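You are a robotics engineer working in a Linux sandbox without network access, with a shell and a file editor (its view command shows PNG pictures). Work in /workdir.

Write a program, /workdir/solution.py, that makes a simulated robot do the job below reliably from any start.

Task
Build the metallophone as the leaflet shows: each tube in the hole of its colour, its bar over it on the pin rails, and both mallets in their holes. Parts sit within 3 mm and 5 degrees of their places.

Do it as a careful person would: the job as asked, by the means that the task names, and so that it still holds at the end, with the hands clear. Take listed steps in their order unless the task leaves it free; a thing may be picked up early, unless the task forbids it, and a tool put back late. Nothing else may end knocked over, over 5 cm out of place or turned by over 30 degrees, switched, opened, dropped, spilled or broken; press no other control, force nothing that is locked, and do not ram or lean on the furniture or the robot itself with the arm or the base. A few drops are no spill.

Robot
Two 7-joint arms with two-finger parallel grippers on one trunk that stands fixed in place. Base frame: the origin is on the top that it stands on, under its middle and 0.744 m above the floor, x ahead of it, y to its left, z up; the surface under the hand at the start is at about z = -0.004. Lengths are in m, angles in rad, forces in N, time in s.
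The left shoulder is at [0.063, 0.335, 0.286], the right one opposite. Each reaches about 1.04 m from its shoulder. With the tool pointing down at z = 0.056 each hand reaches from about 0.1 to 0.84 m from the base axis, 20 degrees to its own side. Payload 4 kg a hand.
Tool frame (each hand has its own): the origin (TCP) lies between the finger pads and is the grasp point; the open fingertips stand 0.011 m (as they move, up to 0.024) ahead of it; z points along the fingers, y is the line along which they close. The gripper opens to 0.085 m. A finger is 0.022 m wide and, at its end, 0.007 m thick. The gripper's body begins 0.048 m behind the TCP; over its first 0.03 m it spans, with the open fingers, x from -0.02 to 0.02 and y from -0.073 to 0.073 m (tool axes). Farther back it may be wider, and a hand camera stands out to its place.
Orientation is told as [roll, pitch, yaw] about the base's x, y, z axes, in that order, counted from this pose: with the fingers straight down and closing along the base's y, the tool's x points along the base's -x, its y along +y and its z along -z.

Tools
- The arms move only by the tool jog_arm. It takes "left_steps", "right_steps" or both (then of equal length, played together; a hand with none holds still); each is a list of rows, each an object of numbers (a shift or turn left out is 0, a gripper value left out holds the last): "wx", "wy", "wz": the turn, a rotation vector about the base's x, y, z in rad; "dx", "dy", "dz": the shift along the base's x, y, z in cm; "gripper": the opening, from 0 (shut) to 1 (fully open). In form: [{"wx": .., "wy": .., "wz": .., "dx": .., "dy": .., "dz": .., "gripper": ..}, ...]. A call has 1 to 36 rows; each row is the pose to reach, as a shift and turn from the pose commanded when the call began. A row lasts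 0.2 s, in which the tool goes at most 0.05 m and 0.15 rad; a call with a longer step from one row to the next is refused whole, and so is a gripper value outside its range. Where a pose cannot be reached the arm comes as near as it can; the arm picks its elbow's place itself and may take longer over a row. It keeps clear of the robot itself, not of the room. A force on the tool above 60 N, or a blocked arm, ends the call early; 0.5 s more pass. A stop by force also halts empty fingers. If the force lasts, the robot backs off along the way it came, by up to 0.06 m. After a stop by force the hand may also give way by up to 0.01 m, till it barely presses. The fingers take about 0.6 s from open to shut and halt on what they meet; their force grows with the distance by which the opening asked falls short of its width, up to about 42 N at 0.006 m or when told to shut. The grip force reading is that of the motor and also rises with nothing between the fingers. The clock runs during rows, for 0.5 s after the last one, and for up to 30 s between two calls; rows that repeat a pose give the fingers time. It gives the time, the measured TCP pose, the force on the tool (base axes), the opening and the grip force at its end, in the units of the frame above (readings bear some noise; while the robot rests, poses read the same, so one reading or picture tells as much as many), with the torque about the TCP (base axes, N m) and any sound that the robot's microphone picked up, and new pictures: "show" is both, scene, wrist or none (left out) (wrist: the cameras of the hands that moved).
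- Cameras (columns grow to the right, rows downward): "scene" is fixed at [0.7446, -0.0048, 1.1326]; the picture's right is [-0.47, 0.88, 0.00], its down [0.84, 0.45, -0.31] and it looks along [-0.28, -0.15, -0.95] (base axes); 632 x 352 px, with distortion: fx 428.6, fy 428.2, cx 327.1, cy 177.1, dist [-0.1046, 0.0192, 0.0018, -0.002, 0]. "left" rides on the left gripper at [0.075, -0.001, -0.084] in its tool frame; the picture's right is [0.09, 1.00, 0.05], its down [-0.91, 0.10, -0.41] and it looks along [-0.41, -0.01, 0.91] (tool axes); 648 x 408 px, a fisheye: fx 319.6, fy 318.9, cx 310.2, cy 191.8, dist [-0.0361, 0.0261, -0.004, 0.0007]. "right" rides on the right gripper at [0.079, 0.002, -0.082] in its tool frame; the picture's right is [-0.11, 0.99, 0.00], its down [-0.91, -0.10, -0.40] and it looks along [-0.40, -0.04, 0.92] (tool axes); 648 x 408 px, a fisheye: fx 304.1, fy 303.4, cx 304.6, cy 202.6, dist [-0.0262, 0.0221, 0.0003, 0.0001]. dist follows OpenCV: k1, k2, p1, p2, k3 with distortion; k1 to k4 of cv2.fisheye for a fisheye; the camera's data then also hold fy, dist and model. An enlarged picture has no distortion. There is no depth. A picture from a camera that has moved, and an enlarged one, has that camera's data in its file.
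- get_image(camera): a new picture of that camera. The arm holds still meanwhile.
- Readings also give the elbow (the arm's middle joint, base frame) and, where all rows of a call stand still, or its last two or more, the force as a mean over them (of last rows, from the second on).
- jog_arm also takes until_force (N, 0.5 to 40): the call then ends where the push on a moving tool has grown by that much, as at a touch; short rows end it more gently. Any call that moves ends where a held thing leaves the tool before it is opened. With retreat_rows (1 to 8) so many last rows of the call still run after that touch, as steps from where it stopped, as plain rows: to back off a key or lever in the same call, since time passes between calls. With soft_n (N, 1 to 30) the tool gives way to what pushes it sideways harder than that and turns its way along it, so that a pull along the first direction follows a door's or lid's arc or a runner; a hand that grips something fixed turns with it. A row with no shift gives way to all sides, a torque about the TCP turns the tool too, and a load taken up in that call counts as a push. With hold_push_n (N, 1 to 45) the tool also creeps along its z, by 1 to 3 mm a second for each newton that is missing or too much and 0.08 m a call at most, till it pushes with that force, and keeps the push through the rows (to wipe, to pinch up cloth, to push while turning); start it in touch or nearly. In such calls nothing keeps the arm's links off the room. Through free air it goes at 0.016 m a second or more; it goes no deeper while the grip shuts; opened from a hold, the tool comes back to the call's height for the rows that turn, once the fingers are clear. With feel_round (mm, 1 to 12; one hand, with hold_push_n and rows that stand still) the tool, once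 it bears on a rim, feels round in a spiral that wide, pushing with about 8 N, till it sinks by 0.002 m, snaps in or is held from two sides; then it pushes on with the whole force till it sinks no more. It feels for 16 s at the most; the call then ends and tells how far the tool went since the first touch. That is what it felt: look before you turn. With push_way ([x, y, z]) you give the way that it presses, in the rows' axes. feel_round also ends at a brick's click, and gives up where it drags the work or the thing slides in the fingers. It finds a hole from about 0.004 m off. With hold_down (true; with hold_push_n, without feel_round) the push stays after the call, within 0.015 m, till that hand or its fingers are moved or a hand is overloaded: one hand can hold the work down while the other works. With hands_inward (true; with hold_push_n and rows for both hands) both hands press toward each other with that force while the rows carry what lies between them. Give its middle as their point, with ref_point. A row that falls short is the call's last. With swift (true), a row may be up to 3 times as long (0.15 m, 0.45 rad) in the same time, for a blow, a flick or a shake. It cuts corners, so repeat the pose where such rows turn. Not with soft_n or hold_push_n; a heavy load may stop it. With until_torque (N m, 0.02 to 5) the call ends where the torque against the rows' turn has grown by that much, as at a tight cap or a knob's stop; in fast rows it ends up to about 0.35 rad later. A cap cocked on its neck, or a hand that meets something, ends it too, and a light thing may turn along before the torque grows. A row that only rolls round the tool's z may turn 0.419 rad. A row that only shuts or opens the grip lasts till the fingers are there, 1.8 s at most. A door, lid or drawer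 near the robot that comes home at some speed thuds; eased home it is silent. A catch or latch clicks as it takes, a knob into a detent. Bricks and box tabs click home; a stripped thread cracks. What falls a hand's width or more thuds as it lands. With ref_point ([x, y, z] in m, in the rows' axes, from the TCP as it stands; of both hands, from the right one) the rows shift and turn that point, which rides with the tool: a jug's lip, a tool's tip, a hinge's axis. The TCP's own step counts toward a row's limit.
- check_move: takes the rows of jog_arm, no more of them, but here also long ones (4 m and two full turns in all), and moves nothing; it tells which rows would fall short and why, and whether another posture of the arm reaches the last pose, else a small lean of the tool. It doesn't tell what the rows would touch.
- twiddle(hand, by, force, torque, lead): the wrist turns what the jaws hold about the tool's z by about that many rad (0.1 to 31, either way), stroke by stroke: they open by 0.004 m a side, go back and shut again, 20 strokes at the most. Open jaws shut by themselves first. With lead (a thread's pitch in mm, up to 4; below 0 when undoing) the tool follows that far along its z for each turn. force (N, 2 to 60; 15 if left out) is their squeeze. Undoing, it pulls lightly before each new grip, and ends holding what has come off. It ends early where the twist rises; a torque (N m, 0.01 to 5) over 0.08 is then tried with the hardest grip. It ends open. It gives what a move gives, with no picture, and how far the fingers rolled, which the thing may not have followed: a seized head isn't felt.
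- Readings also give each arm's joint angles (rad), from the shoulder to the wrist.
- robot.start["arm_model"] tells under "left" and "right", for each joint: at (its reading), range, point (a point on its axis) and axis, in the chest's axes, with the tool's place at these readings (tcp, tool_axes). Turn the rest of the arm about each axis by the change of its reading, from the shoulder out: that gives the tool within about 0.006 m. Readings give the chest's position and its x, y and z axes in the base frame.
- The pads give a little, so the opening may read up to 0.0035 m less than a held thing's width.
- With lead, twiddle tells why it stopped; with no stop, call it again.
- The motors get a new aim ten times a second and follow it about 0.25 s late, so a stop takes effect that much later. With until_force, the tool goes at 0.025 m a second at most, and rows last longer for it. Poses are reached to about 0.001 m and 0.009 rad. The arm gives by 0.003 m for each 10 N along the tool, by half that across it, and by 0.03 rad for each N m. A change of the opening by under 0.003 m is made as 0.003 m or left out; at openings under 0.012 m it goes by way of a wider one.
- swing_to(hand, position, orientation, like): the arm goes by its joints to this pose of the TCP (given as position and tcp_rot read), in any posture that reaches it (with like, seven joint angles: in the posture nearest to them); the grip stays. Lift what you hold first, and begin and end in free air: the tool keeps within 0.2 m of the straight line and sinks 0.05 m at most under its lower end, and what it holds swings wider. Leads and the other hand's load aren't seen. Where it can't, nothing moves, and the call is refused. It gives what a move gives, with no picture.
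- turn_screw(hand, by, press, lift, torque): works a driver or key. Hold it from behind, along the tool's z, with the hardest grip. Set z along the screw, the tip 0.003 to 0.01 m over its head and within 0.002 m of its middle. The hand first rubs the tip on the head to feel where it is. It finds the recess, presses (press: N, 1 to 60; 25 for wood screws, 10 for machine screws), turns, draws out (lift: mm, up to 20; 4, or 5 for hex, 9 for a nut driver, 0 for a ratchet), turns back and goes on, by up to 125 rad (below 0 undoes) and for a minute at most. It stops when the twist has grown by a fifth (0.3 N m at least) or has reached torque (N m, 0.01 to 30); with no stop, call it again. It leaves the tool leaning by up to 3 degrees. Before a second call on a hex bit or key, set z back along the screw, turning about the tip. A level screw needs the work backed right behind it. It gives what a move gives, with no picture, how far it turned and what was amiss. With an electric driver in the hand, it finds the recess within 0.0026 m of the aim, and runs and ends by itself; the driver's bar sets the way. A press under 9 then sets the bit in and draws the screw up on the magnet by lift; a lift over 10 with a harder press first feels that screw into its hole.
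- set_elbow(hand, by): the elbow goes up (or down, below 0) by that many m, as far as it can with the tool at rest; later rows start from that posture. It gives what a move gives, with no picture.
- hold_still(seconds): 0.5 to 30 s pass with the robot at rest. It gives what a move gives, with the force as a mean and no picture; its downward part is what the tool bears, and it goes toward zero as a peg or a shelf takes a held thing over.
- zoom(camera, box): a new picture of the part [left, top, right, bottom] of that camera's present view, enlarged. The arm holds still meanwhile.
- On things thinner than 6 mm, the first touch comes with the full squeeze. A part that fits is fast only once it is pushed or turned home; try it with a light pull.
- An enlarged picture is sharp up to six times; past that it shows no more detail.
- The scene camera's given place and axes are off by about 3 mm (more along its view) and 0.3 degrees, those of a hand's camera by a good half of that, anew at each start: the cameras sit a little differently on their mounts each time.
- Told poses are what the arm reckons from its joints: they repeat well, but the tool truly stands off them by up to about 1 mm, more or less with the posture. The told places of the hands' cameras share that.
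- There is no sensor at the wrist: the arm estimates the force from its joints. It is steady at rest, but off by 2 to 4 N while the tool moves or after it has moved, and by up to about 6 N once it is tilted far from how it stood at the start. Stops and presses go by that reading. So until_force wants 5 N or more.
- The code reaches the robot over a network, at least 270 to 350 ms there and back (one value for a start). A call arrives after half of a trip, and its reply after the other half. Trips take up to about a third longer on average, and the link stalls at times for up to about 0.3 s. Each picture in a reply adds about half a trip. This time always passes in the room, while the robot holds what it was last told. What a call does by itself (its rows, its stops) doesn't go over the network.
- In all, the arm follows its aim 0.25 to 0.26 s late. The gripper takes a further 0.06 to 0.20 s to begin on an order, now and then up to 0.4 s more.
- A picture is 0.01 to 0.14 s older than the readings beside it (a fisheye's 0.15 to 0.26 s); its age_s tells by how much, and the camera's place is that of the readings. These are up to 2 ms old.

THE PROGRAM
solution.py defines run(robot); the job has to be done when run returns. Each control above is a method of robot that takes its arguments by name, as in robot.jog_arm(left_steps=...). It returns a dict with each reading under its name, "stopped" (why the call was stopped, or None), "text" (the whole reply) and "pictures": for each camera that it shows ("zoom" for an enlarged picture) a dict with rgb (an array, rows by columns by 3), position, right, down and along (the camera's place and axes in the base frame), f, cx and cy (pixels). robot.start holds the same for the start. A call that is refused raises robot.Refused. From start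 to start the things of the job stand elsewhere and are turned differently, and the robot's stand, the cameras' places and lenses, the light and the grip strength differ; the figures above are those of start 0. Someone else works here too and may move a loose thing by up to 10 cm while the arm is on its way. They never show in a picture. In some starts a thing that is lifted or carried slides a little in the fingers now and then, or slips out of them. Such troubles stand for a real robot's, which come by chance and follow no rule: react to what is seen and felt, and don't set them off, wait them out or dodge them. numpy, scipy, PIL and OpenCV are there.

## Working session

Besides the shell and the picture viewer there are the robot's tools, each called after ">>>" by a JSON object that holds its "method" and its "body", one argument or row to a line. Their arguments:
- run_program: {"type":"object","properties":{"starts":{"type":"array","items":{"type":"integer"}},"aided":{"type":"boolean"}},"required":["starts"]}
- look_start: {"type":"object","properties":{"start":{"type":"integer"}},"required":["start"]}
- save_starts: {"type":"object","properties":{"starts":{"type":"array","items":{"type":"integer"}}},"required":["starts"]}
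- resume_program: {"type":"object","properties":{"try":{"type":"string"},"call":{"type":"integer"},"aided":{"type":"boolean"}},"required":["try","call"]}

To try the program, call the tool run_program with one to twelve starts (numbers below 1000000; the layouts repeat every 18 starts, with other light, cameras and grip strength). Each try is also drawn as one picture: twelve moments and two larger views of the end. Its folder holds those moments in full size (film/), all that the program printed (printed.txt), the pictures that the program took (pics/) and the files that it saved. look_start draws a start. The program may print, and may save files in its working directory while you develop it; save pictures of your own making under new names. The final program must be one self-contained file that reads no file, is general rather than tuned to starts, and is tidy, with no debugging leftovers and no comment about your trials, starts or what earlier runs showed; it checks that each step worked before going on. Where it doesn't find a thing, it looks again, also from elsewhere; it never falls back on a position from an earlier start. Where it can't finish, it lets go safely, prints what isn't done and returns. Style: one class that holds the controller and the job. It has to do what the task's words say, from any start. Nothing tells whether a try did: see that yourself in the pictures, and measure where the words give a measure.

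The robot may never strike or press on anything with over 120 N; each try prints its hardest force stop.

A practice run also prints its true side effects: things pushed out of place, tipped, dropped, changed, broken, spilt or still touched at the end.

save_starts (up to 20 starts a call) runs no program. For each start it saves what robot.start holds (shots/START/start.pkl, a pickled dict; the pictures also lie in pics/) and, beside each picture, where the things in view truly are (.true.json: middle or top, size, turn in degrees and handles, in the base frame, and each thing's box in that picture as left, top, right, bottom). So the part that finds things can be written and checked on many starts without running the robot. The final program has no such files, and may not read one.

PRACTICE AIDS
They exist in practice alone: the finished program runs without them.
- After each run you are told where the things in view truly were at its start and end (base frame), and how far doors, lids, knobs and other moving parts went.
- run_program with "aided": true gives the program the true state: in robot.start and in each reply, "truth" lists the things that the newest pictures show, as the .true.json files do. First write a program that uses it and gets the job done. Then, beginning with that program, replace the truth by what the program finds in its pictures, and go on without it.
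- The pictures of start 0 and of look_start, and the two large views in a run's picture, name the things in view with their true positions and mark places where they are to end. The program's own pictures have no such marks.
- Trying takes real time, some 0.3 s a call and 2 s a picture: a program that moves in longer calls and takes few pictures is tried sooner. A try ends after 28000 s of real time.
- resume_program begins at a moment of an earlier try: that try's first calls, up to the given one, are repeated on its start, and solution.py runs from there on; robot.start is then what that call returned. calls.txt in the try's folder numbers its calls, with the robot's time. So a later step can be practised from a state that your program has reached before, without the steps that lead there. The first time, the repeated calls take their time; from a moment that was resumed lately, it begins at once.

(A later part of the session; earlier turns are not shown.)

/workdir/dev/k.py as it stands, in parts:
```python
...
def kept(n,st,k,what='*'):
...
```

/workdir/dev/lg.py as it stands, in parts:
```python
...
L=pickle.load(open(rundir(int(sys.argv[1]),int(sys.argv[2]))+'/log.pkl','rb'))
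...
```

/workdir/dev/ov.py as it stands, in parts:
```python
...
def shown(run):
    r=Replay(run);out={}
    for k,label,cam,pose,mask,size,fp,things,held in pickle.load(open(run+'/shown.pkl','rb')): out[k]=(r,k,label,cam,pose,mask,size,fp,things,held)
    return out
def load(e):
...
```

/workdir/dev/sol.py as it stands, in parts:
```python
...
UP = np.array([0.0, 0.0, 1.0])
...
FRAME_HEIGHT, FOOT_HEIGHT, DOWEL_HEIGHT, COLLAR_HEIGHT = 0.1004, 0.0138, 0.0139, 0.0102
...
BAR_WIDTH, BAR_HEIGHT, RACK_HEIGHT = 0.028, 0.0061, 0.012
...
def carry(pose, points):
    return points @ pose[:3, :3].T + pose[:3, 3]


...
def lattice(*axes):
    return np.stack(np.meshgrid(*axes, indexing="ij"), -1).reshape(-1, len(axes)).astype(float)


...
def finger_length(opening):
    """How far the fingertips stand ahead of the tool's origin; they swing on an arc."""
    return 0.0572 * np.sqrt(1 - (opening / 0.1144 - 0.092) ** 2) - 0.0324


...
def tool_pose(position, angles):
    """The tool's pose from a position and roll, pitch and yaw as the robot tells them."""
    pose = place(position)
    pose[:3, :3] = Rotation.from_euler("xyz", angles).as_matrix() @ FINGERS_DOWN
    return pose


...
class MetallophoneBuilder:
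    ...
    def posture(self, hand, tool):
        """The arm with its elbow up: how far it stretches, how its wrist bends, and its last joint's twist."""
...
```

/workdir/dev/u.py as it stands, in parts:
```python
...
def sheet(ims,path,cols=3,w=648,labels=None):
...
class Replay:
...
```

```bash
cd /workdir; cat src/i_work.py
```

```text
    # ------------------------------------------------------------ measuring from close by

    def measure_loose(self, view, part):
        """Correct the pose of a part that the hand stands over."""
        others, pose = self.bodies(part), part.pose
        _, pose = best_of([view], part.shape, pose, slides(0.005, 0.001), others, 0.0007)
        if not part.round:
            lengthwise = np.outer(spread(0.1, 0.001), np.r_[pose[:3, 0], 0, 0, 0])
            _, pose = best_of([view], part.shape, pose, lengthwise, others, 0.0007, 0.002)
        freedom = ASKEW / 2 if part.disturbed else LEVEL + np.diag([0, 0, 0, 0.03, 0.03, 0]) * (part.kind == "mallet")
        poses = [explore([view], part.shape, guess, freedom, others, 0.6)[1] for guess in (part.pose, pose)]
        score, pose = max(((self.evidence([view], part, pose) - norm(gap(part.pose, pose)[0]), pose) for pose in poses),
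                          key=first_item)
        self.note('pick', score, gap(part.pose, pose)); self.show(view, 'pick')#DEV
        self.confirm(part, score > 0.35, "it is no longer where it was seen")
        part.pose = letter_upright([view], part, pose)

    def measure_lean(self):
        """Find how the held mallet leans between the fingers, which only the end of its shaft tells.

        The hand holds that end before several backgrounds: it alone keeps its place by the tool.
        Where the mallet's head hides it from the hand's camera, the fixed camera looks.
        """
        hand, part, views = self.held.hand, self.held.part, []
        start, pose = self.aim[hand], inv(self.held.grip)
        camera = self.held.camera = hand if pose[2, 2] < -0.9 else "scene"
        tip, span = carry(start @ pose, part.shape.tips[0]), np.vstack([part.skin, circle(0.05, part.shape.tips[0])])
        ray = unit(tip - self.camera_now(camera).pose[:3, 3])
        for background in carry(self.frame.pose, BACKGROUNDS * self.size):
            back = (self.frame.pose[2, 3] + 0.05 - background[2]) / ray[2]
            self.travel(hand, self.within_reach(hand, nudge(start, background + ray * back - tip), 0.005))
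            self.check_grip()
            view = self.look(camera, carry(self.tool(hand) @ pose, span))
            view.pose = inv(self.tool(hand)) @ view.pose
            views.append(view)
        pose = lean_in(views, part.shape, pose, 0.015 * (camera == hand))
        self.note('leaned', 0, gap(inv(self.held.grip), pose)); part.pose = pose; [self.show(v, 'lean') for v in views]#DEV
        self.held.grip = inv(pose)

    def measure_held(self, view):
        """The tool's pose on the held part, which may have slid between the fingers. A mallet keeps its lean."""
        part, others = self.held.part, self.bodies(self.held.part, built=[True])
        tool = view.told @ inv(self.cameras[view.camera].mount)
        expected = tool @ inv(self.held.grip)
        freedom = in_axes(expected, LENGTHWISE) if part.kind == "mallet" else in_axes(tool, self.held.play)
        score, pose = explore([view], part.shape, expected, freedom, others)
        self.note('held', score, [c @ tool[:3, :3] for c in gap(expected, pose)]); part.pose = pose; self.show(view, 'held')#DEV
        self.held.tries += 2 * (score < 0.35)
        require(score > 0.35, "it does not show clearly in the fingers")
        part.pose = pose
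        return inv(pose) @ tool

    def measure_frame(self, views):
        """Correct the pose of the frame with its rails. Gives whether the pictures show it about where it was."""
        rails = [part for part in self.parts if part.seated and part.kind == "rail"]
        shape, others = self.assembly(rails), self.bodies(self.frame, *rails)
        pose = fit(views, shape, self.level_frame(), STEADY, others, 0.003)
        score, pose = explore(views, shape, pose, STEADY, others, 0.68)
        self.note('frame', score, gap(self.frame.pose, pose))#DEV
        if score > 0.4:
            self.shift_frame(pose)
        return score > 0.4

    def look_at_work(self, camera, part, seat):
        """An enlarged picture of the part and of the frame round its seat."""
        if self.held:
            part.pose = self.tool(self.held.hand) @ inv(self.held.grip)
        around = carry(self.frame.pose, circle(0.06, (*seat[:2, 3], 0)))
        return self.look(camera, np.vstack([carry(part.pose, part.skin), around]))

    def judge(self, views, part, least=CLEAR):
        """Measure a part on the frame, and note whether it sits in its place with at least so much evidence."""
        pose = part.pose = fit(views, part.shape, part.pose, ASKEW, self.bodies(part), 0.003)
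        part.score, bearings = self.evidence(views, part, pose), part.shape.tips + UP * part.shape.entry * part.round
        seat = min(self.free_seats(part), key=lambda seat: norm(gap(seat, pose)[0]))
        off = min((carry(pose, bearings) - carry(seat, bearings)[::way] for way in (1, -1)), key=norm)
        part.seat = inv(self.frame.pose) @ seat
        print('   judge %s off %.1f %.2f z %.1f tilt %.3f' % (part.name, norm(off[:, :2], axis=1).max() * 1000, part.score, off[:, 2].max() * 1000, np.arccos(pose[2, 2])))#DEV
        part.seated = bool(part.score > least and norm(off[:, :2], axis=1).max() < 0.003
                           and abs(off[:, 2]).max() < 0.004 and pose[2, 2] > np.cos(0.06))
        return part.seated

    def inspect(self, parts):
        """Look closely whether the parts sit in their places, and find out how those lie that don't."""
        views = self.close_ups(parts)
        if not self.measure_frame(views):
            self.look_around()
        for part in parts:
            if not self.judge(views, part):
                self.keep('inspect ' + part.name, views)#DEV
                part.disturbed, part.last_seen = True, part.pose[:3, 3]
                _, part.pose = self.settle(views, part, part.pose)
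                self.show(views[-1], 'inspect')#DEV
                if not self.judge(views, part, FAINT) and part.score < SURE:
                    part.pose = None

    # ------------------------------------------------------------ handling a part

    def check_grip(self):
        hand, part = self.held.hand, self.held.part
        if self.opening(hand) < self.held.opening / 2:
            part.last_seen, part.pose, self.held = self.tool(hand)[:3, 3], None, None
            part.searches = 0
            raise Mishap("it slipped out of the fingers")

    def approach(self, way, rise, opening=None):
        """Bring the hand to that far over a grasp or a release. One that it can't get to is not chosen again."""
        self.park(other_than(way.hand))
        arrived = self.travel(way.hand, nudge(way.tool, UP * rise), opening, [way.tool])
        if self.held:
            self.check_grip()
        if not arrived:
            self.unreached.append((way.hand, way.tool))
            if not self.held:
                self.park(way.hand)
            raise Mishap("the arm could not get there")

    def lift(self):
        """Draw the held part straight up till it is clear of holes, pins and its neighbours. Leave one that sticks."""
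        hand, part = self.held.hand, self.held.part
        start, idle, rises = self.aim[hand], self.readings[hand + "_force"][2], np.arange(0.02, 0.14, 0.005)
        part.pose = start @ inv(self.held.grip)
        skin = carry(part.pose, part.skin) + rises[:, None, None] * UP
        room = clearance(skin, 0, self.bodies(part) + self.furniture, 0.008).min(1)
        top = nudge(start, UP * rises[np.argmax(room > room.max() - 0.001)])
        for _ in range(3):
            arrived = self.move(hand, [top], step=0.01, until_force=TOUCH / 2)
            self.check_grip()
            if self.readings[hand + "_force"][2] < min(idle, 0) - 5:
                self.move(hand, [start], until_force=TOUCH)
                self.let_go()
                raise Mishap("it is stuck")
            if arrived:
                break

    def pick(self, grasp):
        hand, part, grip = grasp.hand, grasp.part, inv(grasp.part.pose) @ grasp.tool
        self.approach(grasp, HOVER, grasp.opening)
        self.measure_loose(self.look(hand, carry(part.pose, part.skin * 1.3)), part)
        tool = part.pose @ grip
        shift, turn = gap(grasp.tool, tool)
        require(norm(shift) < 0.008 and norm(turn) < 0.15, "it lies otherwise than was thought")
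        self.move(hand, [nudge(tool, UP * HOVER / 2), tool], until_force=TOUCH)
        arrived = norm(gap(tool, self.tool(hand))[0]) < 0.003
        if arrived:
            self.set_fingers(hand, 0)
        self.note('closed', (self.opening(hand) - grasp.width) * 1000, gap(tool, self.tool(hand)))#DEV
        if not arrived or abs(self.opening(hand) - grasp.width) > 0.005:
            self.set_fingers(hand, grasp.opening)
            self.move(hand, [nudge(tool, UP * HOVER)])
            self.unreached.append((hand, tool))
            self.confirm(part, False, "the fingers did not close on it")
        self.held = Record(hand=hand, part=part, grip=grip_on(part, tool), width=grasp.width, spots=grasp.spots,
                           play=IN_HAND + np.diag([0, 0, 0, 0.2 * abs(tool[2, 1]), 0, 0]),
                           opening=self.opening(hand), camera=hand, tries=0)
        self.lift()

    def line_up(self, seat, lead):
        """By sight, bring the held part's tips just over their hole or pins, plus a sideways lead."""
        def misses(tool):
            return carry(tool @ inv(self.held.grip), part.shape.tips) - carry(ready, part.shape.tips)

        hand, part = self.held.hand, self.held.part
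        for turn in range(4):
            view = self.look_at_work(hand, part, seat)
            self.held.grip = self.measure_held(view)
            if not self.measure_frame([view if self.held.camera == hand else self.look_at_work("scene", part, seat)]):
                self.move(hand, [self.within_reach(hand, nudge(self.aim[hand], UP * 0.08))])
                self.follow_frame([self.look(hand), self.look("scene")])
                raise Mishap("the frame is no longer where it was seen")
            ready = nudge(self.frame.pose @ seat, UP * (part.shape.entry + 0.003) + lead)
            wanted = ready @ self.held.grip
            if turn and (abs(misses(self.tool(hand))) < [0.0007, 0.0007, 0.002]).all():
                return
            require(norm(gap(self.tool(hand), wanted)[1]) < 0.1, "it has turned in the fingers")
            for gain in (1, 0.6, 0.6, 0.6, 0.6, 0.6, 0.6):
                aim = nudge(self.aim[hand], *(gain * change for change in gap(self.tool(hand), wanted)))
                self.move(hand, [aim], step=0.004, rest=1, until_force=TOUCH)
                self.check_grip()
                print('   miss', (misses(self.tool(hand)) * 1000).round(1).tolist())#DEV
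                if norm(misses(self.tool(hand))[:, :2], axis=1).max() < 0.0005:
                    break

    def lower(self, seat, drop):
        """Lower the lined-up part to drop over its seat, in stages so short that it can't slide far in the fingers."""
        def binds(depth, wiggle=0.0):
            pose = nudge(aim, -UP * depth) @ inv(self.held.grip)
            twist = wiggle / max(norm(part.shape.tips[0, :2]), 0.01)
            poses = [nudge(pose, wiggle * way, UP * twist * way[0]) for way in circle(1, corners=6) if wiggle] * 2
            arrived = self.move(hand, [one @ self.held.grip for one in (*poses, pose)], step=0.004, until_force=TOUCH)
            self.check_grip()
            lag, push = self.tool(hand)[2, 3] - top[2, 3] + depth, self.readings[hand + "_force"][2] - idle
            print('   sink %.1f%s lag %.1f force %.1f' % (depth * 1000, ' wiggle' * bool(wiggle), lag * 1000, self.readings[hand + "_force"][2] - idle))#DEV
            return not arrived or push + max(lag / GIVE, 2) > 8

        hand, part = self.held.hand, self.held.part
        aim, top, idle = self.aim[hand], self.tool(hand), self.readings[hand + "_force"][2]
        goal = self.frame.pose @ seat
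        whole = gap(goal @ self.held.grip, top)[0][2] - drop
        first = min(whole, 0.011)
        missed = binds(first - 0.004)
        stuck = missed or binds(first)
        grip = self.measure_held(self.look_at_work(hand, part, seat))
        tips = carry(part.pose, part.shape.tips) - carry(goal, part.shape.tips) - UP * part.shape.entry
        print('   entered', (tips * 1000).round(1).tolist())#DEV
        if missed or -tips[:, 2].max() < min(whole - 0.005, 0.0035) or norm(tips[:, :2], axis=1).max() > 0.005:
            self.held.grip = grip
            raise Mishap("it did not go in")
        for depth in np.linspace(first, whole, 1 + int(np.ceil((whole - first) / 0.015)))[not stuck:]:
            if binds(depth) and (depth < whole or drop > 0.002) and binds(depth, 0.001) and binds(depth, 0.002):
                break

    def let_go(self):
        hand, self.held = self.held.hand, None
        self.set_fingers(hand, self.opening(hand) + 0.006)
        self.move(hand, [nudge(self.aim[hand], UP * 0.03)], step=0.015, rest=1)

    def bring_over_seat(self):
        """Choose how the held part is to be seated, and take it there."""
        release = cheapest(self.releases(self.held))
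        require(release, "it cannot be seated as it is held")
        self.approach(release, self.held.part.shape.entry + 0.015)
        return release

    def deliver(self):
        """One try at seating the held part. Later tries aim a little to one side or another."""
        hand, part = self.held.hand, self.held.part
        self.held.tries += 1
        release = self.bring_over_seat()
        if part.kind == "mallet":
            self.measure_lean()
            release = self.bring_over_seat()
        seat = inv(self.frame.pose) @ release.tool @ inv(self.held.grip)
        try:
            self.line_up(seat, release.tool[:3, :2] @ LEADS[(self.held.tries - 1) % len(LEADS)] * [1, 1, 0])
            self.lower(seat, release.drop)
        except Mishap:
            if self.held:
                self.lift()
            raise
        self.let_go()
        part.pose = self.frame.pose @ seat
        views = [self.look_at_work(hand, part, seat)]
        self.show(views[0], 'seated')#DEV
        if not (self.measure_frame(views) and self.judge(views, part)):
            self.inspect([part])
        require(part.seated, "it does not sit in its place")

    def put_down(self):
        """Set the held part down at one of the spots meant for it. Should that fail, any free spot will do."""
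        hand, part = self.held.hand, self.held.part
        try:
            release = cheapest(self.releases(self.held, self.held.spots))
            require(release, "there is no place to set it down")
            self.approach(release, HOVER)
        except Mishap:
            if self.held:
                self.held.spots = self.held.spots + self.free_spots(part, part.rests[-1])[:40]
            raise
        self.move(hand, [nudge(release.tool, UP * release.drop)], step=0.003, until_force=TOUCH / 2)
        part.pose, part.disturbed = release.tool @ inv(self.held.grip), True
        self.let_go()

    def abandon(self):
        """If a hand still holds a part, lower it gently till it rests on something, and let go."""
        if self.held:
            hand, self.held.part.pose = self.held.hand, None
            self.move(hand, [nudge(self.aim[hand], -UP * 0.5)], step=0.005, until_force=TOUCH / 2)
            self.let_go()

    def fetch(self, part):
        """Take the part so that it can be seated. If no such grasp is to be had, take it to lay it out better."""
        if part.pose is None:
            part.searches += 1
            self.look_around()
            require(part.pose is not None, "it is nowhere to be seen")
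        if part.disturbed:
            self.examine(part)
        if not part.seated:
            grasp = self.choose_grasp(part)
            print(part.name, grasp and grasp.hand, self.readings['clock'], len(self.robot.log), grasp and (len(grasp.spots), round(float(grasp.width),3), round(float(grasp.tool[2,2]),2)))#DEV
            if not grasp or grasp.spots: self.keep('relay ' + part.name, [])#DEV
            if not grasp:
                part.last_seen, part.pose = part.pose[:3, 3], None
                raise Mishap("neither hand can take it")
            self.pick(grasp)

    # ------------------------------------------------------------ the job

    def install(self, part):
        """Work on one part till it sits in its place or the tries are used up. The hands end empty."""
        self.unreached = []
        for steps_left in reversed(range(30)):
            try:
                if not self.held:
                    if part.seated or steps_left < 5 or part.pose is None and part.searches >= 5:
                        break
                    self.fetch(part)
                elif self.held.spots:
                    self.put_down()
                elif self.held.tries >= (16 if part.kind == "mallet" else 6) or steps_left < 4:
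                    self.held.spots = self.stopovers(part, part.rests[0]) or self.free_spots(part, part.rests[0])
                else:
                    self.deliver()
            except (Mishap, self.robot.Refused) as mishap:
                print(f"{part.name}: {mishap}")
                print('  !! mishap at', len(self.robot.log))#DEV
        self.abandon()

    def take_step(self, parts):
        """Seat the parts of one of the leaflet's steps, of two like ones the handier first. Gives whether all sit."""
        for _ in range(3):
            for part in sorted(parts, key=self.effort) if len(parts[0].seats) > 1 else parts:
                self.install(part)
            if any(part.seated for part in parts):
                self.inspect([part for part in parts if part.seated])
            if all(part.seated for part in parts):
                return True
        return False

    def build(self):
        try:
            require(self.survey() or self.survey(), "the frame was not found")
            queue = iter(self.parts)
            for count in PARTS_A_STEP:
                require(self.take_step(list(islice(queue, count))), "a step of the leaflet could not be finished")
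            print("The metallophone is built.")
        except (Mishap, self.robot.Refused) as mishap:
            self.abandon()
            missing = ", ".join(part.name for part in self.parts if not part.seated)
            print(f"Not done: {mishap}. Not in place: {missing if self.parts else 'all parts'}.")
        for hand in HANDS:
            self.park(hand)
```

```bash
cd /workdir; grep -n -A75 '^blue bar right' runs/026_start125/printed.txt | head -90 | cut -c1-200
```

```text
340:blue bar right 907.7 444 (0, 0.026, -0.89)
341-   pick 0.80 [-0.7, -0.9, 0.8] [0, 0, 1]
342-  !! stopped 448 stopped in row 1 (right hand): the held thing left the tool; the commanded pose is now the measured one
343-   closed -26.34 [0.7, 0.0, 4.9] [1, -7, -5]
344-blue bar: the fingers did not close on it
345-  !! mishap at 451
346-   !! follow 0.68 [0.1, -0.0, 0.1] [0, 0, 1]
347-   maybe 0.70 [0.71, 0.67] 0 [ 0.877 -0.161  0.012] 0.98
348-   maybe 0.00 [0.0, 0.46] 0 [ 0.839 -0.1    0.009] 0.99
349-   maybe 0.00 [0.0, 0.19] 0 [ 0.917 -0.221  0.013] 1.0
350-   maybe 0.70 [0.71, 0.67] 0 [ 0.877 -0.161  0.012] 0.98
351-   found blue bar 0.7 (array([ 0.877 , -0.1609,  0.0119]), array([ 0.0099, -0.2006,  0.9796]))
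352-   examine 0.73 [0.2, -0.3, -1.0] [100, -137, 0]
353-   judge blue bar off 466.9 0.74 z -99.0 tilt 0.032
354:blue bar right 1059.9 513 (0, 0.026, -0.93)
355-   pick 0.75 [0.1, -0.1, -0.6] [3, -13, -1]
356-   closed -20.74 [0.0, -0.0, -0.1] [-5, 7, 0]
357-blue bar: the fingers did not close on it
358-  !! mishap at 520
359-   !! follow 0.68 [-0.0, 0.1, 0.0] [0, 0, 0]
360-   moved? pink bar 0.74 [-10.4, -6.8, 2.9] [94, -126, -5]
361-   maybe 0.69 [0.71, 0.66] 1 [ 0.878 -0.162  0.004] 0.82
362-   maybe 0.09 [0.17, 0.03] 0 [ 0.851 -0.103  0.008] 0.55
363-   maybe 0.12 [0.14, 0.08] 0 [ 0.92  -0.221  0.013] 0.64
364-   maybe 0.08 [0.33, 0.0] 0 [ 0.846 -0.242  0.009] 0.17
365-   maybe 0.69 [0.71, 0.66] 1 [ 0.878 -0.162  0.004] 0.82
366-   maybe 0.00 [0.0, 0.04] 0 [ 0.855 -0.099  0.023] 0.53
367-   maybe 0.69 [0.71, 0.66] 1 [ 0.878 -0.162  0.004] 0.82
368-   maybe 0.00 [0.0, 0.15] 0 [ 0.918 -0.22   0.005] 0.82
369-   maybe 0.03 [0.7, 0.06] 0 [ 0.482 -0.124  0.11 ] 1.0
370-   maybe 0.00 [0.0, 0.03] 0 [ 0.396 -0.127  0.103] 0.98
371-   maybe 0.00 [0.0, 0.01] 0 [ 0.512 -0.144  0.11 ] 0.99
372-   maybe 0.00 [0.0, 0.0] 0 [ 0.543 -0.16   0.107] 0.95
373-   maybe 0.69 [0.71, 0.66] 1 [ 0.878 -0.162  0.004] 0.82
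374-   maybe 0.69 [0.71, 0.66] 1 [ 0.878 -0.162  0.004] 0.82
375-   maybe 0.00 [0.0, 0.03] 0 [ 0.853 -0.105  0.026] 0.51
376-   maybe 0.07 [0.3, 0.0] 0 [ 0.846 -0.24   0.042] 0.3
377-   maybe 0.07 [0.11, 0.05] 0 [ 0.461 -0.107  0.105] 1.0
378-   found blue bar 0.55 (array([ 0.8776, -0.1617,  0.0045]), array([ 0.0055, -0.5729,  0.8196]))
379-   examine 0.80 [-0.8, -0.4, 1.4] [7, 14, 2]
380-   judge blue bar off 466.1 0.79 z -102.9 tilt 0.615
381-blue bar None 1215.8 583 None
382-blue bar: neither hand can take it
383-  !! mishap at 583
384-   !! follow 0.68 [-0.0, -0.1, 0.1] [0, 0, 0]
385-   maybe 0.68 [0.7, 0.65] 1 [ 0.877 -0.162  0.004] 0.82
386-   maybe 0.00 [0.0, 0.17] 0 [ 0.836 -0.104  0.014] 0.79
387-   maybe 0.04 [0.28, 0.01] 0 [0.315 0.091 0.012] 0.6
388-   maybe 0.00 [0.0, 0.14] 0 [-0.095  0.039  0.01 ] 1.0
389-   maybe 0.68 [0.7, 0.65] 1 [ 0.877 -0.162  0.004] 0.82
390-   maybe 0.00 [0.0, 0.08] 0 [ 0.845 -0.113  0.008] 0.81
391-   maybe 0.05 [0.07, 0.03] 0 [ 0.905 -0.149  0.022] 0.55
392-   maybe 0.12 [0.16, 0.08] 0 [ 0.922 -0.219  0.008] 0.63
393-   maybe 0.19 [0.45, 0.06] 0 [ 0.482 -0.124  0.113] 0.97
394-   maybe 0.00 [0.0, 0.03] 0 [ 0.387 -0.119  0.107] 0.99
395-   maybe 0.07 [0.26, 0.01] 0 [ 0.514 -0.141  0.113] 0.98
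396-   maybe 0.01 [0.72, 0.0] 0 [ 0.544 -0.158  0.11 ] 0.99
397-   maybe 0.52 [0.53, 0.52] 1 [ 0.878 -0.162  0.008] 0.96
398-   maybe 0.08 [0.5, 0.05] 0 [0.294 0.175 0.013] 1.0
399-   maybe 0.00 [0.0, 0.06] 0 [ 0.838 -0.108  0.021] 0.93
400-   maybe 0.68 [0.7, 0.65] 1 [ 0.877 -0.162  0.004] 0.82
401-   maybe 0.07 [0.09, 0.04] 0 [ 0.462 -0.106  0.108] 1.0
402-   found blue bar 0.55 (array([ 0.8773, -0.1616,  0.0039]), array([ 0.0069, -0.5694,  0.822 ]))
403-   examine 0.75 [-0.5, -0.5, 2.1] [0, -1, -4]
404-   judge blue bar off 466.3 0.76 z -103.1 tilt 0.605
405-blue bar None 1372.2 645 None
406-blue bar: neither hand can take it
407-  !! mishap at 645
408-   !! follow 0.68 [-0.0, 0.0, 0.0] [0, 0, 0]
409-   maybe 0.64 [0.62, 0.7] 0 [ 0.877 -0.161  0.002] 0.91
410-   maybe 0.17 [0.26, 0.07] 0 [ 0.837 -0.109  0.02 ] 0.51
411-   maybe 0.18 [0.18, 0.18] 0 [-0.141  0.008  0.007] 0.99
412-   maybe 0.17 [0.24, 0.08] 0 [-0.311  0.042  0.015] -0.15
413-   found blue bar 0.64 (array([ 0.8766, -0.1614,  0.0018]), array([ 0.0104, -0.4174,  0.9087]))
414-   examine 0.59 [-2.6, -1.1, 9.0] [-106, 148, -9]
415-   judge blue bar off 463.6 0.61 z -98.4 tilt 0.613
416-blue bar None 1514.6 708 None
417-blue bar: neither hand can take it
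418-  !! mishap at 708
419-   !! follow 0.68 [-0.0, -0.0, 0.0] [0, 0, 0]
420-   maybe 0.66 [0.65, 0.68] 1 [ 0.877 -0.162  0.003] 0.91
421-   maybe 0.15 [0.16, 0.15] 0 [ 0.838 -0.106  0.017] 0.56
422-   maybe 0.01 [0.22, 0.01] 0 [0.315 0.092 0.021] 0.59
423-   maybe 0.00 [0.0, 0.15] 0 [-0.094  0.038  0.013] 1.0
424-   maybe 0.69 [0.71, 0.65] 1 [ 0.877 -0.162  0.004] 0.82
425-   maybe 0.00 [0.0, 0.03] 0 [ 0.904 -0.149  0.023] 0.58
426-   maybe 0.00 [0.0, 0.08] 0 [ 0.845 -0.113  0.008] 0.77
427-   maybe 0.00 [0.0, 0.15] 0 [ 0.918 -0.22   0.004] 0.82
428-   maybe 0.04 [0.69, 0.06] 0 [ 0.483 -0.124  0.111] 1.0
429-   maybe 0.00 [0.0, 0.03] 0 [ 0.387 -0.124  0.089] 0.98
```

```bash
cd /workdir/dev; cat lg.py; python3 lg.py 26 125 444 452 | cut -c1-260; python3 lg.py 26 125 514 521 | cut -c1-260; python3 ov.py 26 125 446,512,516,582 2 648
```

```text
import sys
from u import *
from sol import *
L=pickle.load(open(rundir(int(sys.argv[1]),int(sys.argv[2]))+'/log.pkl','rb'))
for k in range(int(sys.argv[3]),int(sys.argv[4])+1):
    n,a,r,_=L[k]
    if n=='jog_arm':
        h=list(a)[0].split('_')[0];print(k,h[0],len(a[h+'_steps']),(np.array(r[h+'_position'])*1000).round(1).tolist(),r[h+'_tcp_rot'],r[h+'_force'],r[h+'_gripper_width'],'STOP' if r['stopped'] else '')
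445 r 19 [855.9, -172.5, 71.5] [0.293, -0.386, -1.021] [-0.4, 1.4, -0.4] 0.0384 
447 r 2 [855.3, -173.3, 32.3] [0.293, -0.388, -1.023] [1.1, 0.3, -1.5] 0.0384 
448 r 1 [855.7, -173.4, 37.5] [0.299, -0.388, -1.025] [-0.8, 0.0, -2.8] 0.0 STOP
449 r 1 [855.9, -173.3, 37.4] [0.299, -0.388, -1.025] [-0.6, 0.0, -3.0] 0.0389 
450 r 1 [854.1, -173.7, 70.6] [0.286, -0.38, -1.019] [-0.5, -0.5, -2.7] 0.0389 
452 r 15 [647.8, -306.5, 360.3] [-0.002, -0.003, -0.845] [-0.4, -0.3, -0.1] 0.0851 
514 r 15 [871.0, -164.5, 72.2] [0.332, -0.188, -1.058] [-0.4, -0.2, -1.6] 0.0395 
516 r 2 [871.2, -165.6, 31.8] [0.338, -0.194, -1.06] [-0.5, 0.0, -0.7] 0.0395 
517 r 1 [871.1, -165.5, 31.5] [0.338, -0.194, -1.06] [-1.8, 1.3, -0.6] 0.0056 
518 r 1 [871.2, -165.5, 31.9] [0.338, -0.194, -1.06] [-1.8, 1.4, -0.6] 0.0389 
519 r 1 [870.5, -165.5, 71.3] [0.349, -0.19, -1.061] [-1.5, 0.5, -2.6] 0.0389 
521 r 15 [646.8, -306.0, 360.3] [0.005, -0.002, -0.847] [-0.8, -0.9, 1.0] 0.0851 
```

View /workdir/v/s.png

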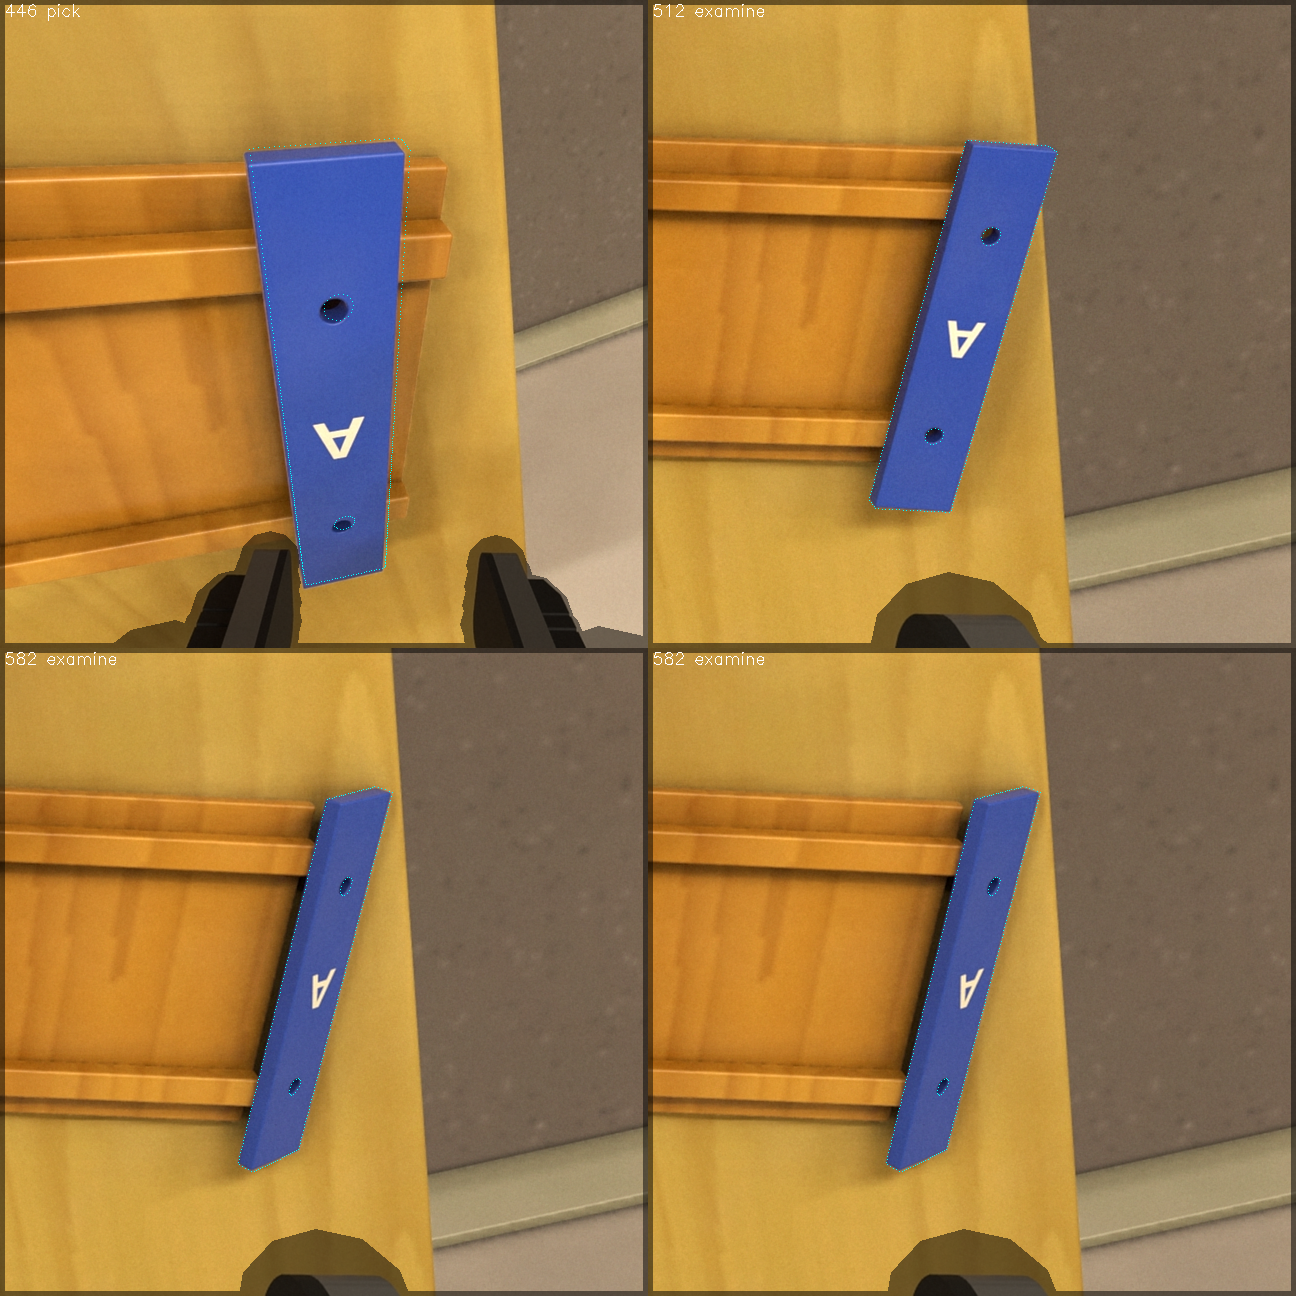

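```bash
cd /workdir/dev; cat > t70.py <<'E'
# all bar grasps with their roll, pitch, overlap of the higher finger, floor gap and stretch
from ov import *
import os
rows=[]
for d in sorted(glob.glob('/workdir/runs/0[12]*')):
    if not os.path.exists(d+'/shown.pkl') or int(d.split('/')[-1][:3])<14: continue
    try: L=pickle.load(open(d+'/log.pkl','rb'));S=pickle.load(open(d+'/shown.pkl','rb'))
    except Exception as e: continue
    b=None
    for e in S:
        if len(e)!=9: continue
        k,label,cam,pose,mask,size,fp,things,held=e
        if label!='pick' or k+3>=len(L): continue
        if b is None: b=MetallophoneBuilder(Record(start=Replay(d).start))
        r=L[k+1][2]
        if L[k+1][0]!='jog_arm' or L[k+2][0]!='jog_arm': continue
        t=tool_pose(r[cam+'_position'],r[cam+'_tcp_rot'])
        n,(p,_)=min(((n,v) for n,v in things.items() if v[0] is not None),key=lambda x:norm(x[1][0][:3,3]-carry(t,UP*0.022)))
        if 'bar' not in n: continue
        w=BAR_WIDTH*size;table=fp[2,3]-FRAME_HEIGHT*size;top=table+(RACK_HEIGHT+BAR_HEIGHT)*size
        if abs(p[2,3]+0.003-top)>0.003: continue
        c=carry(t,lattice([-.011,.011],[-w/2,w/2],[finger_length(w)]))[:,2].reshape(2,2)
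        o=r[cam+'_gripper_width']
        low=carry(t,lattice([-.011,.011],[-o/2-.007,o/2+.007],[finger_length(o)]))[:,2].min()
        g=inv(p)@t
        rows.append((abs(np.arcsin(g[1,2])),d.split('/')[-1],n,round(size,2),abs(g[0,2]),(top-c.min(0).max())*1000,(top-c.mean(0).max())*1000,(low-table)*1000,b.posture(cam,t).stretch,(L[k+2][2][cam+'_gripper_width']-w)*1000,r[cam+'_force'][2],norm((p[:3,3]-b.arms[cam].shoulder)[:2])))
print(len(rows),vars(b.arms['left']).keys(),b.arms['left'].upper,b.arms['left'].fore,b.arms['left'].wrist,b.arms['left'].shoulder)
for r in sorted(rows,reverse=True)[:28]: print('roll %.2f %s %-10s s%.2f pitch %.2f overlap corner %.1f mid %.1f low %.1f stretch %.3f closed %.1f fz %.1f dist %.3f'%r)
E
python3 t70.py; python3 lg.py 26 119 272 284 | cut -c1-200; grep -B12 -A12 'stopped 281' ../runs/026_start119/printed.txt | cut -c1-170
```

```text
245 dict_keys(['shoulder', 'upper', 'fore', 'wrist', 'first_sense', 'last_sense', 'neighbour']) 0.42077972859918045 0.3144682018901117 0.30950003231017603 [0.0597 0.3301 0.2858]
roll 0.36 026_start125 blue bar   s0.94 pitch 0.20 overlap corner 0.5 mid -1.6 low 4.7 stretch 0.714 closed -20.7 fz -0.7 dist 0.835
roll 0.26 017_start28 pink bar   s0.98 pitch 0.20 overlap corner 3.0 mid 0.9 low 5.1 stretch 0.700 closed 0.7 fz -0.6 dist 0.802
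roll 0.25 026_start125 blue bar   s0.94 pitch 0.39 overlap corner 1.2 mid -3.0 low 6.3 stretch 0.692 closed -26.3 fz -1.5 dist 0.818
roll 0.18 026_start119 yellow bar s1.07 pitch 0.20 overlap corner 6.8 mid 4.6 low 6.1 stretch 0.712 closed 0.7 fz 0.7 dist 0.789
roll 0.18 026_start122 teal bar   s1.00 pitch 0.20 overlap corner 5.5 mid 3.3 low 6.4 stretch 0.688 closed 0.7 fz -1.1 dist 0.766
roll 0.18 017_start32 teal bar   s1.00 pitch 0.00 overlap corner 6.2 mid 6.2 low 6.0 stretch 0.714 closed 0.2 fz -0.1 dist 0.764
roll 0.16 021_start64 pink bar   s0.98 pitch 0.39 overlap corner 5.8 mid 1.5 low 6.0 stretch 0.713 closed 0.6 fz 1.7 dist 0.802
roll 0.15 017_start35 blue bar   s0.94 pitch 0.57 overlap corner 4.6 mid -1.6 low 6.3 stretch 0.705 closed 0.4 fz -1.1 dist 0.818
roll 0.09 017_start29 green bar  s1.07 pitch 0.00 overlap corner 7.1 mid 7.1 low 9.6 stretch 0.397 closed 0.3 fz 3.3 dist 0.362
roll 0.09 017_start35 orange bar s0.94 pitch 0.00 overlap corner 5.0 mid 5.0 low 9.4 stretch 0.695 closed 0.4 fz -0.9 dist 0.720
roll 0.09 023_start73 red bar    s1.00 pitch 0.00 overlap corner 6.7 mid 6.7 low 8.8 stretch 0.698 closed 0.4 fz 1.3 dist 0.714
roll 0.09 026_start119 green bar  s1.07 pitch 0.00 overlap corner 8.6 mid 8.6 low 8.1 stretch 0.395 closed 0.3 fz 0.2 dist 0.362
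roll 0.09 017_start28 blue bar   s0.98 pitch 0.19 overlap corner 6.8 mid 4.7 low 8.3 stretch 0.696 closed 0.7 fz 0.1 dist 0.749
roll 0.09 016_start8 purple bar s0.93 pitch 0.20 overlap corner 7.7 mid 5.6 low 6.6 stretch 0.699 closed 0.4 fz -1.0 dist 0.753
roll 0.09 021_start64 blue bar   s0.98 pitch 0.19 overlap corner 7.1 mid 5.0 low 8.1 stretch 0.696 closed 0.6 fz 2.1 dist 0.749
roll 0.09 026_start125 orange bar s0.94 pitch 0.00 overlap corner 4.6 mid 4.6 low 10.0 stretch 0.695 closed 0.6 fz -0.3 dist 0.720
roll 0.09 023_start72 purple bar s1.00 pitch 0.20 overlap corner 6.9 mid 4.7 low 8.8 stretch 0.705 closed 0.5 fz -0.4 dist 0.759
roll 0.09 016_start7 blue bar   s1.08 pitch 0.20 overlap corner 9.0 mid 6.9 low 7.9 stretch 0.697 closed 0.6 fz -0.4 dist 0.748
roll 0.09 026_start121 yellow bar s0.95 pitch 0.19 overlap corner 7.8 mid 5.7 low 6.8 stretch 0.694 closed 0.4 fz 0.3 dist 0.750
roll 0.09 026_start132 green bar  s0.97 pitch 0.20 overlap corner 7.3 mid 5.1 low 7.9 stretch 0.710 closed 0.3 fz 2.6 dist 0.755
roll 0.09 017_start31 yellow bar s0.94 pitch 0.20 overlap corner 7.8 mid 5.7 low 6.9 stretch 0.695 closed 0.5 fz 0.1 dist 0.748
roll 0.08 016_start6 green bar  s0.97 pitch 0.20 overlap corner 4.3 mid 2.1 low 11.1 stretch 0.710 closed 0.3 fz 3.3 dist 0.757
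roll 0.01 021_start64 teal bar   s0.98 pitch 0.00 overlap corner 5.1 mid 5.0 low 12.4 stretch 0.595 closed 0.2 fz 1.1 dist 0.582
roll 0.01 021_start60 yellow bar s0.97 pitch 0.01 overlap corner 4.6 mid 4.5 low 13.4 stretch 0.656 closed -0.0 fz -0.2 dist 0.658
roll 0.01 021_start64 red bar    s0.98 pitch 0.00 overlap corner 6.9 mid 6.9 low 10.2 stretch 0.655 closed 0.2 fz 0.4 dist 0.639
roll 0.01 017_start29 blue bar   s1.07 pitch 0.00 overlap corner 8.8 mid 8.8 low 11.5 stretch 0.599 closed 0.0 fz -0.2 dist 0.595
roll 0.01 021_start60 yellow bar s0.97 pitch 0.00 overlap corner 6.0 mid 5.9 low 11.9 stretch 0.654 closed -0.0 fz 0.1 dist 0.658
roll 0.00 023_start73 orange bar s1.00 pitch 0.00 overlap corner 5.9 mid 5.9 low 13.0 stretch 0.683 closed 0.0 fz 1.4 dist 0.679
273 l 5 [380.0, 182.2, 157.6] [-0.002, 0.002, -1.546] [-0.2, 0.4, -1.1] 0.0312 
275 l 2 [380.8, 182.1, 150.9] [-0.002, 0.0, -1.546] [1.5, -1.2, -1.2] 0.0312 
276 l 2 [381.0, 181.9, 148.8] [-0.002, 0.0, -1.548] [0.3, -0.2, 4.8] 0.0312 
278 l 1 [381.1, 181.9, 148.8] [-0.002, 0.0, -1.546] [0.5, -0.2, 5.1] 0.0312 
279 l 13 [380.2, 182.1, 146.6] [-0.003, -0.002, -1.537] [0.3, 1.3, -0.8] 0.0312 
280 l 3 [380.3, 182.0, 134.7] [-0.003, -0.003, -1.537] [0.3, 0.5, -0.6] 0.0312 
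281 l 3 [381.0, 181.9, 125.0] [-0.002, -0.002, -1.537] [-0.3, -0.6, -1.7] 0.0312 STOP
282 l 1 [381.3, 182.4, 127.1] [0.0, -0.002, -1.538] [0.6, -0.7, -0.1] 0.0372 
283 l 4 [380.9, 182.1, 156.6] [0.0, -0.002, -1.538] [1.2, -1.1, -1.9] 0.0372 
   held 0.80 [0.3, -0.8, -2.6] [-3, 1, 25]
   frame 0.94 [-0.7, -1.1, -1.2] [-1, 1, 0]
   miss [[-0.2, 0.4, 0.5]]
   held 0.86 [-0.0, -0.0, 0.0] [0, 0, 1]
   frame 0.94 [0.1, -0.0, -0.2] [0, 0, -1]
   sink 7.0 lag 0.3 force -0.1
   sink 11.0 lag 2.2 force 5.9
   held 0.77 [-0.0, 0.0, -0.0] [1, -1, 1]
   entered [[0.4, 0.0, -4.8]]
   sink 11.0 lag 2.2 force 6.2
   sink 11.0 wiggle lag 0.0 force 0.3
   sink 22.9 lag -0.0 force 0.5
  !! stopped 281 stopped in row 3 (left hand): the force on the tool passed its limit at 60 N (the readings are from after the stop); the commanded pose is now the mea
   sink 34.8 lag 2.2 force -0.6
   frame 0.94 [0.1, 0.0, -0.1] [1, 0, -2]
   judge pink tube off 0.4 0.74 z 0.6 tilt 0.012
   frame 0.84 [0.8, 1.0, 1.2] [0, -1, 0]
   judge red tube off 0.5 0.69 z -0.2 tilt 0.018
   judge orange tube off 0.3 0.72 z 0.0 tilt 0.013
   judge yellow tube off 0.5 0.76 z 0.1 tilt 0.010
   judge green tube off 0.4 0.69 z 0.1 tilt 0.018
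   judge teal tube off 0.9 0.58 z -0.2 tilt 0.008
   judge blue tube off 0.4 0.62 z -0.3 tilt 0.013
   judge purple tube off 0.5 0.57 z -0.5 tilt 0.013
   judge pink tube off 0.1 0.73 z -0.5 tilt 0.007
```

```bash
cd /workdir/dev; cat ed.py; cat k.py; cat > t71.py <<'E'
from k import *
import sys
out=kept(26,125,583,'examine')
b,views=out[0],out[1]
ims=[np.clip(v.rgb*1.3,0,255).astype(np.uint8) for v in views]
sheet(ims,'../v/s.png',3,648)
print(b.table,b.size)
E
python3 t71.py; ls ../runs/026_start125/*.pkl | head -30
```

```text
def sub(f,*pairs):
    s=open('/workdir/src/'+f).read()
    for a,b in zip(pairs[::2],pairs[1::2]):
        assert s.count(a)==1,(f,a,s.count(a))
        s=s.replace(a,b)
    open('/workdir/src/'+f,'w').write(s)
import re,glob
def redef(text,after=None):
    """replace (or add after another) each def in text"""
    ind=re.match(r'\n*( *)',text).group(1)
    for chunk in re.split(r'\n+(?=%sdef )'%ind,text.strip('\n')):
        name=re.match(r' *def (\w+)',chunk).group(1)
        def find(n):
            for f in sorted(glob.glob('/workdir/src/*.py')):
                s=open(f).read();m=re.search(r'^%sdef %s\(.*\n(?:\n*%s .*\n)+'%(ind,n,ind),s,re.M)
                if m: return f,s,m
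        r=find(name)
        if r: f,s,m=r; s=s[:m.start()]+chunk+'\n'+s[m.end():]
        else: f,s,m=find(after); s=s[:m.end()]+('\n' if ind else '\n\n')+chunk+'\n'+s[m.end():]
        open(f,'w').write(s); after=name
def undef(name,ind='    '):
    for f in glob.glob('/workdir/src/*.py'):
        s=open(f).read();open(f,'w').write(re.sub(r'^%sdef %s\(.*\n(?:\n*%s .*\n)+\n*'%(ind,name,ind),'',s,flags=re.M))
# kept(run,start,call): builder and views as kept by the recorder
from ov import *
import time,io,contextlib
MetallophoneBuilder.show=MetallophoneBuilder.keep=lambda*a:0
MetallophoneBuilder.note=lambda s,w,sc,c:print('   %s %.2f'%(w,sc),(c[0]*1000).round(1),(c[1]*1000).round())
def kept(n,st,k,what='*'):
    run=rundir(n,st);f=min(f for f in glob.glob(f'{run}/keep_*_{what}.pkl') if int(f.split('keep_')[1][:4])>=k);k=int(f.split('keep_')[1][:4])
    label,state,cams,vs=pickle.load(open(f,'rb'));r=Replay(run);b=MetallophoneBuilder(Record(start=r.start,log=[]));arms=b.arms;vars(b).update(state);b.arms=arms
    for c,(e,bal) in cams.items(): b.cameras[c].error,b.cameras[c].balance=e,bal
    for e in r.log[:k]:
        if isinstance(e[2],dict): b.readings.update(e[2])
    for p,q in zip(b.parts,make_parts(b.size)):
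        vars(p).update({a:v for a,v in vars(q).items() if a not in vars(p) or a not in('pose','score','seated','seat','disturbed','last_seen','doubted','searches')})
    views=[]
    for call,cam,pose,mask,bal in vs:
        v=make_view(list(r.reply(call)['pictures'].values())[0],cam);v.pose=pose;v.balance=bal;v.mask=np.unpackbits(mask)[:v.mask.size].reshape(v.mask.shape);views.append(v)
    b.P={p.name:p for p in b.parts};b.label=label;b.call=k
    return b,views
def quiet(): return contextlib.redirect_stdout(io.StringIO())
-0.005028684209732445 0.9405661242377744
../runs/026_start125/keep_0503_around.pkl
../runs/026_start125/keep_0513_examine.pkl
../runs/026_start125/keep_0573_around.pkl
../runs/026_start125/keep_0583_examine.pkl
../runs/026_start125/keep_0583_relay.pkl
../runs/026_start125/keep_0635_around.pkl
../runs/026_start125/keep_0645_examine.pkl
../runs/026_start125/keep_0645_relay.pkl
../runs/026_start125/keep_0698_around.pkl
../runs/026_start125/keep_0708_examine.pkl
../runs/026_start125/keep_0708_relay.pkl
../runs/026_start125/keep_0760_around.pkl
../runs/026_start125/keep_0770_examine.pkl
../runs/026_start125/keep_0770_relay.pkl
../runs/026_start125/keep_0797_examine.pkl
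../runs/026_start125/log.pkl
../runs/026_start125/shown.pkl
```

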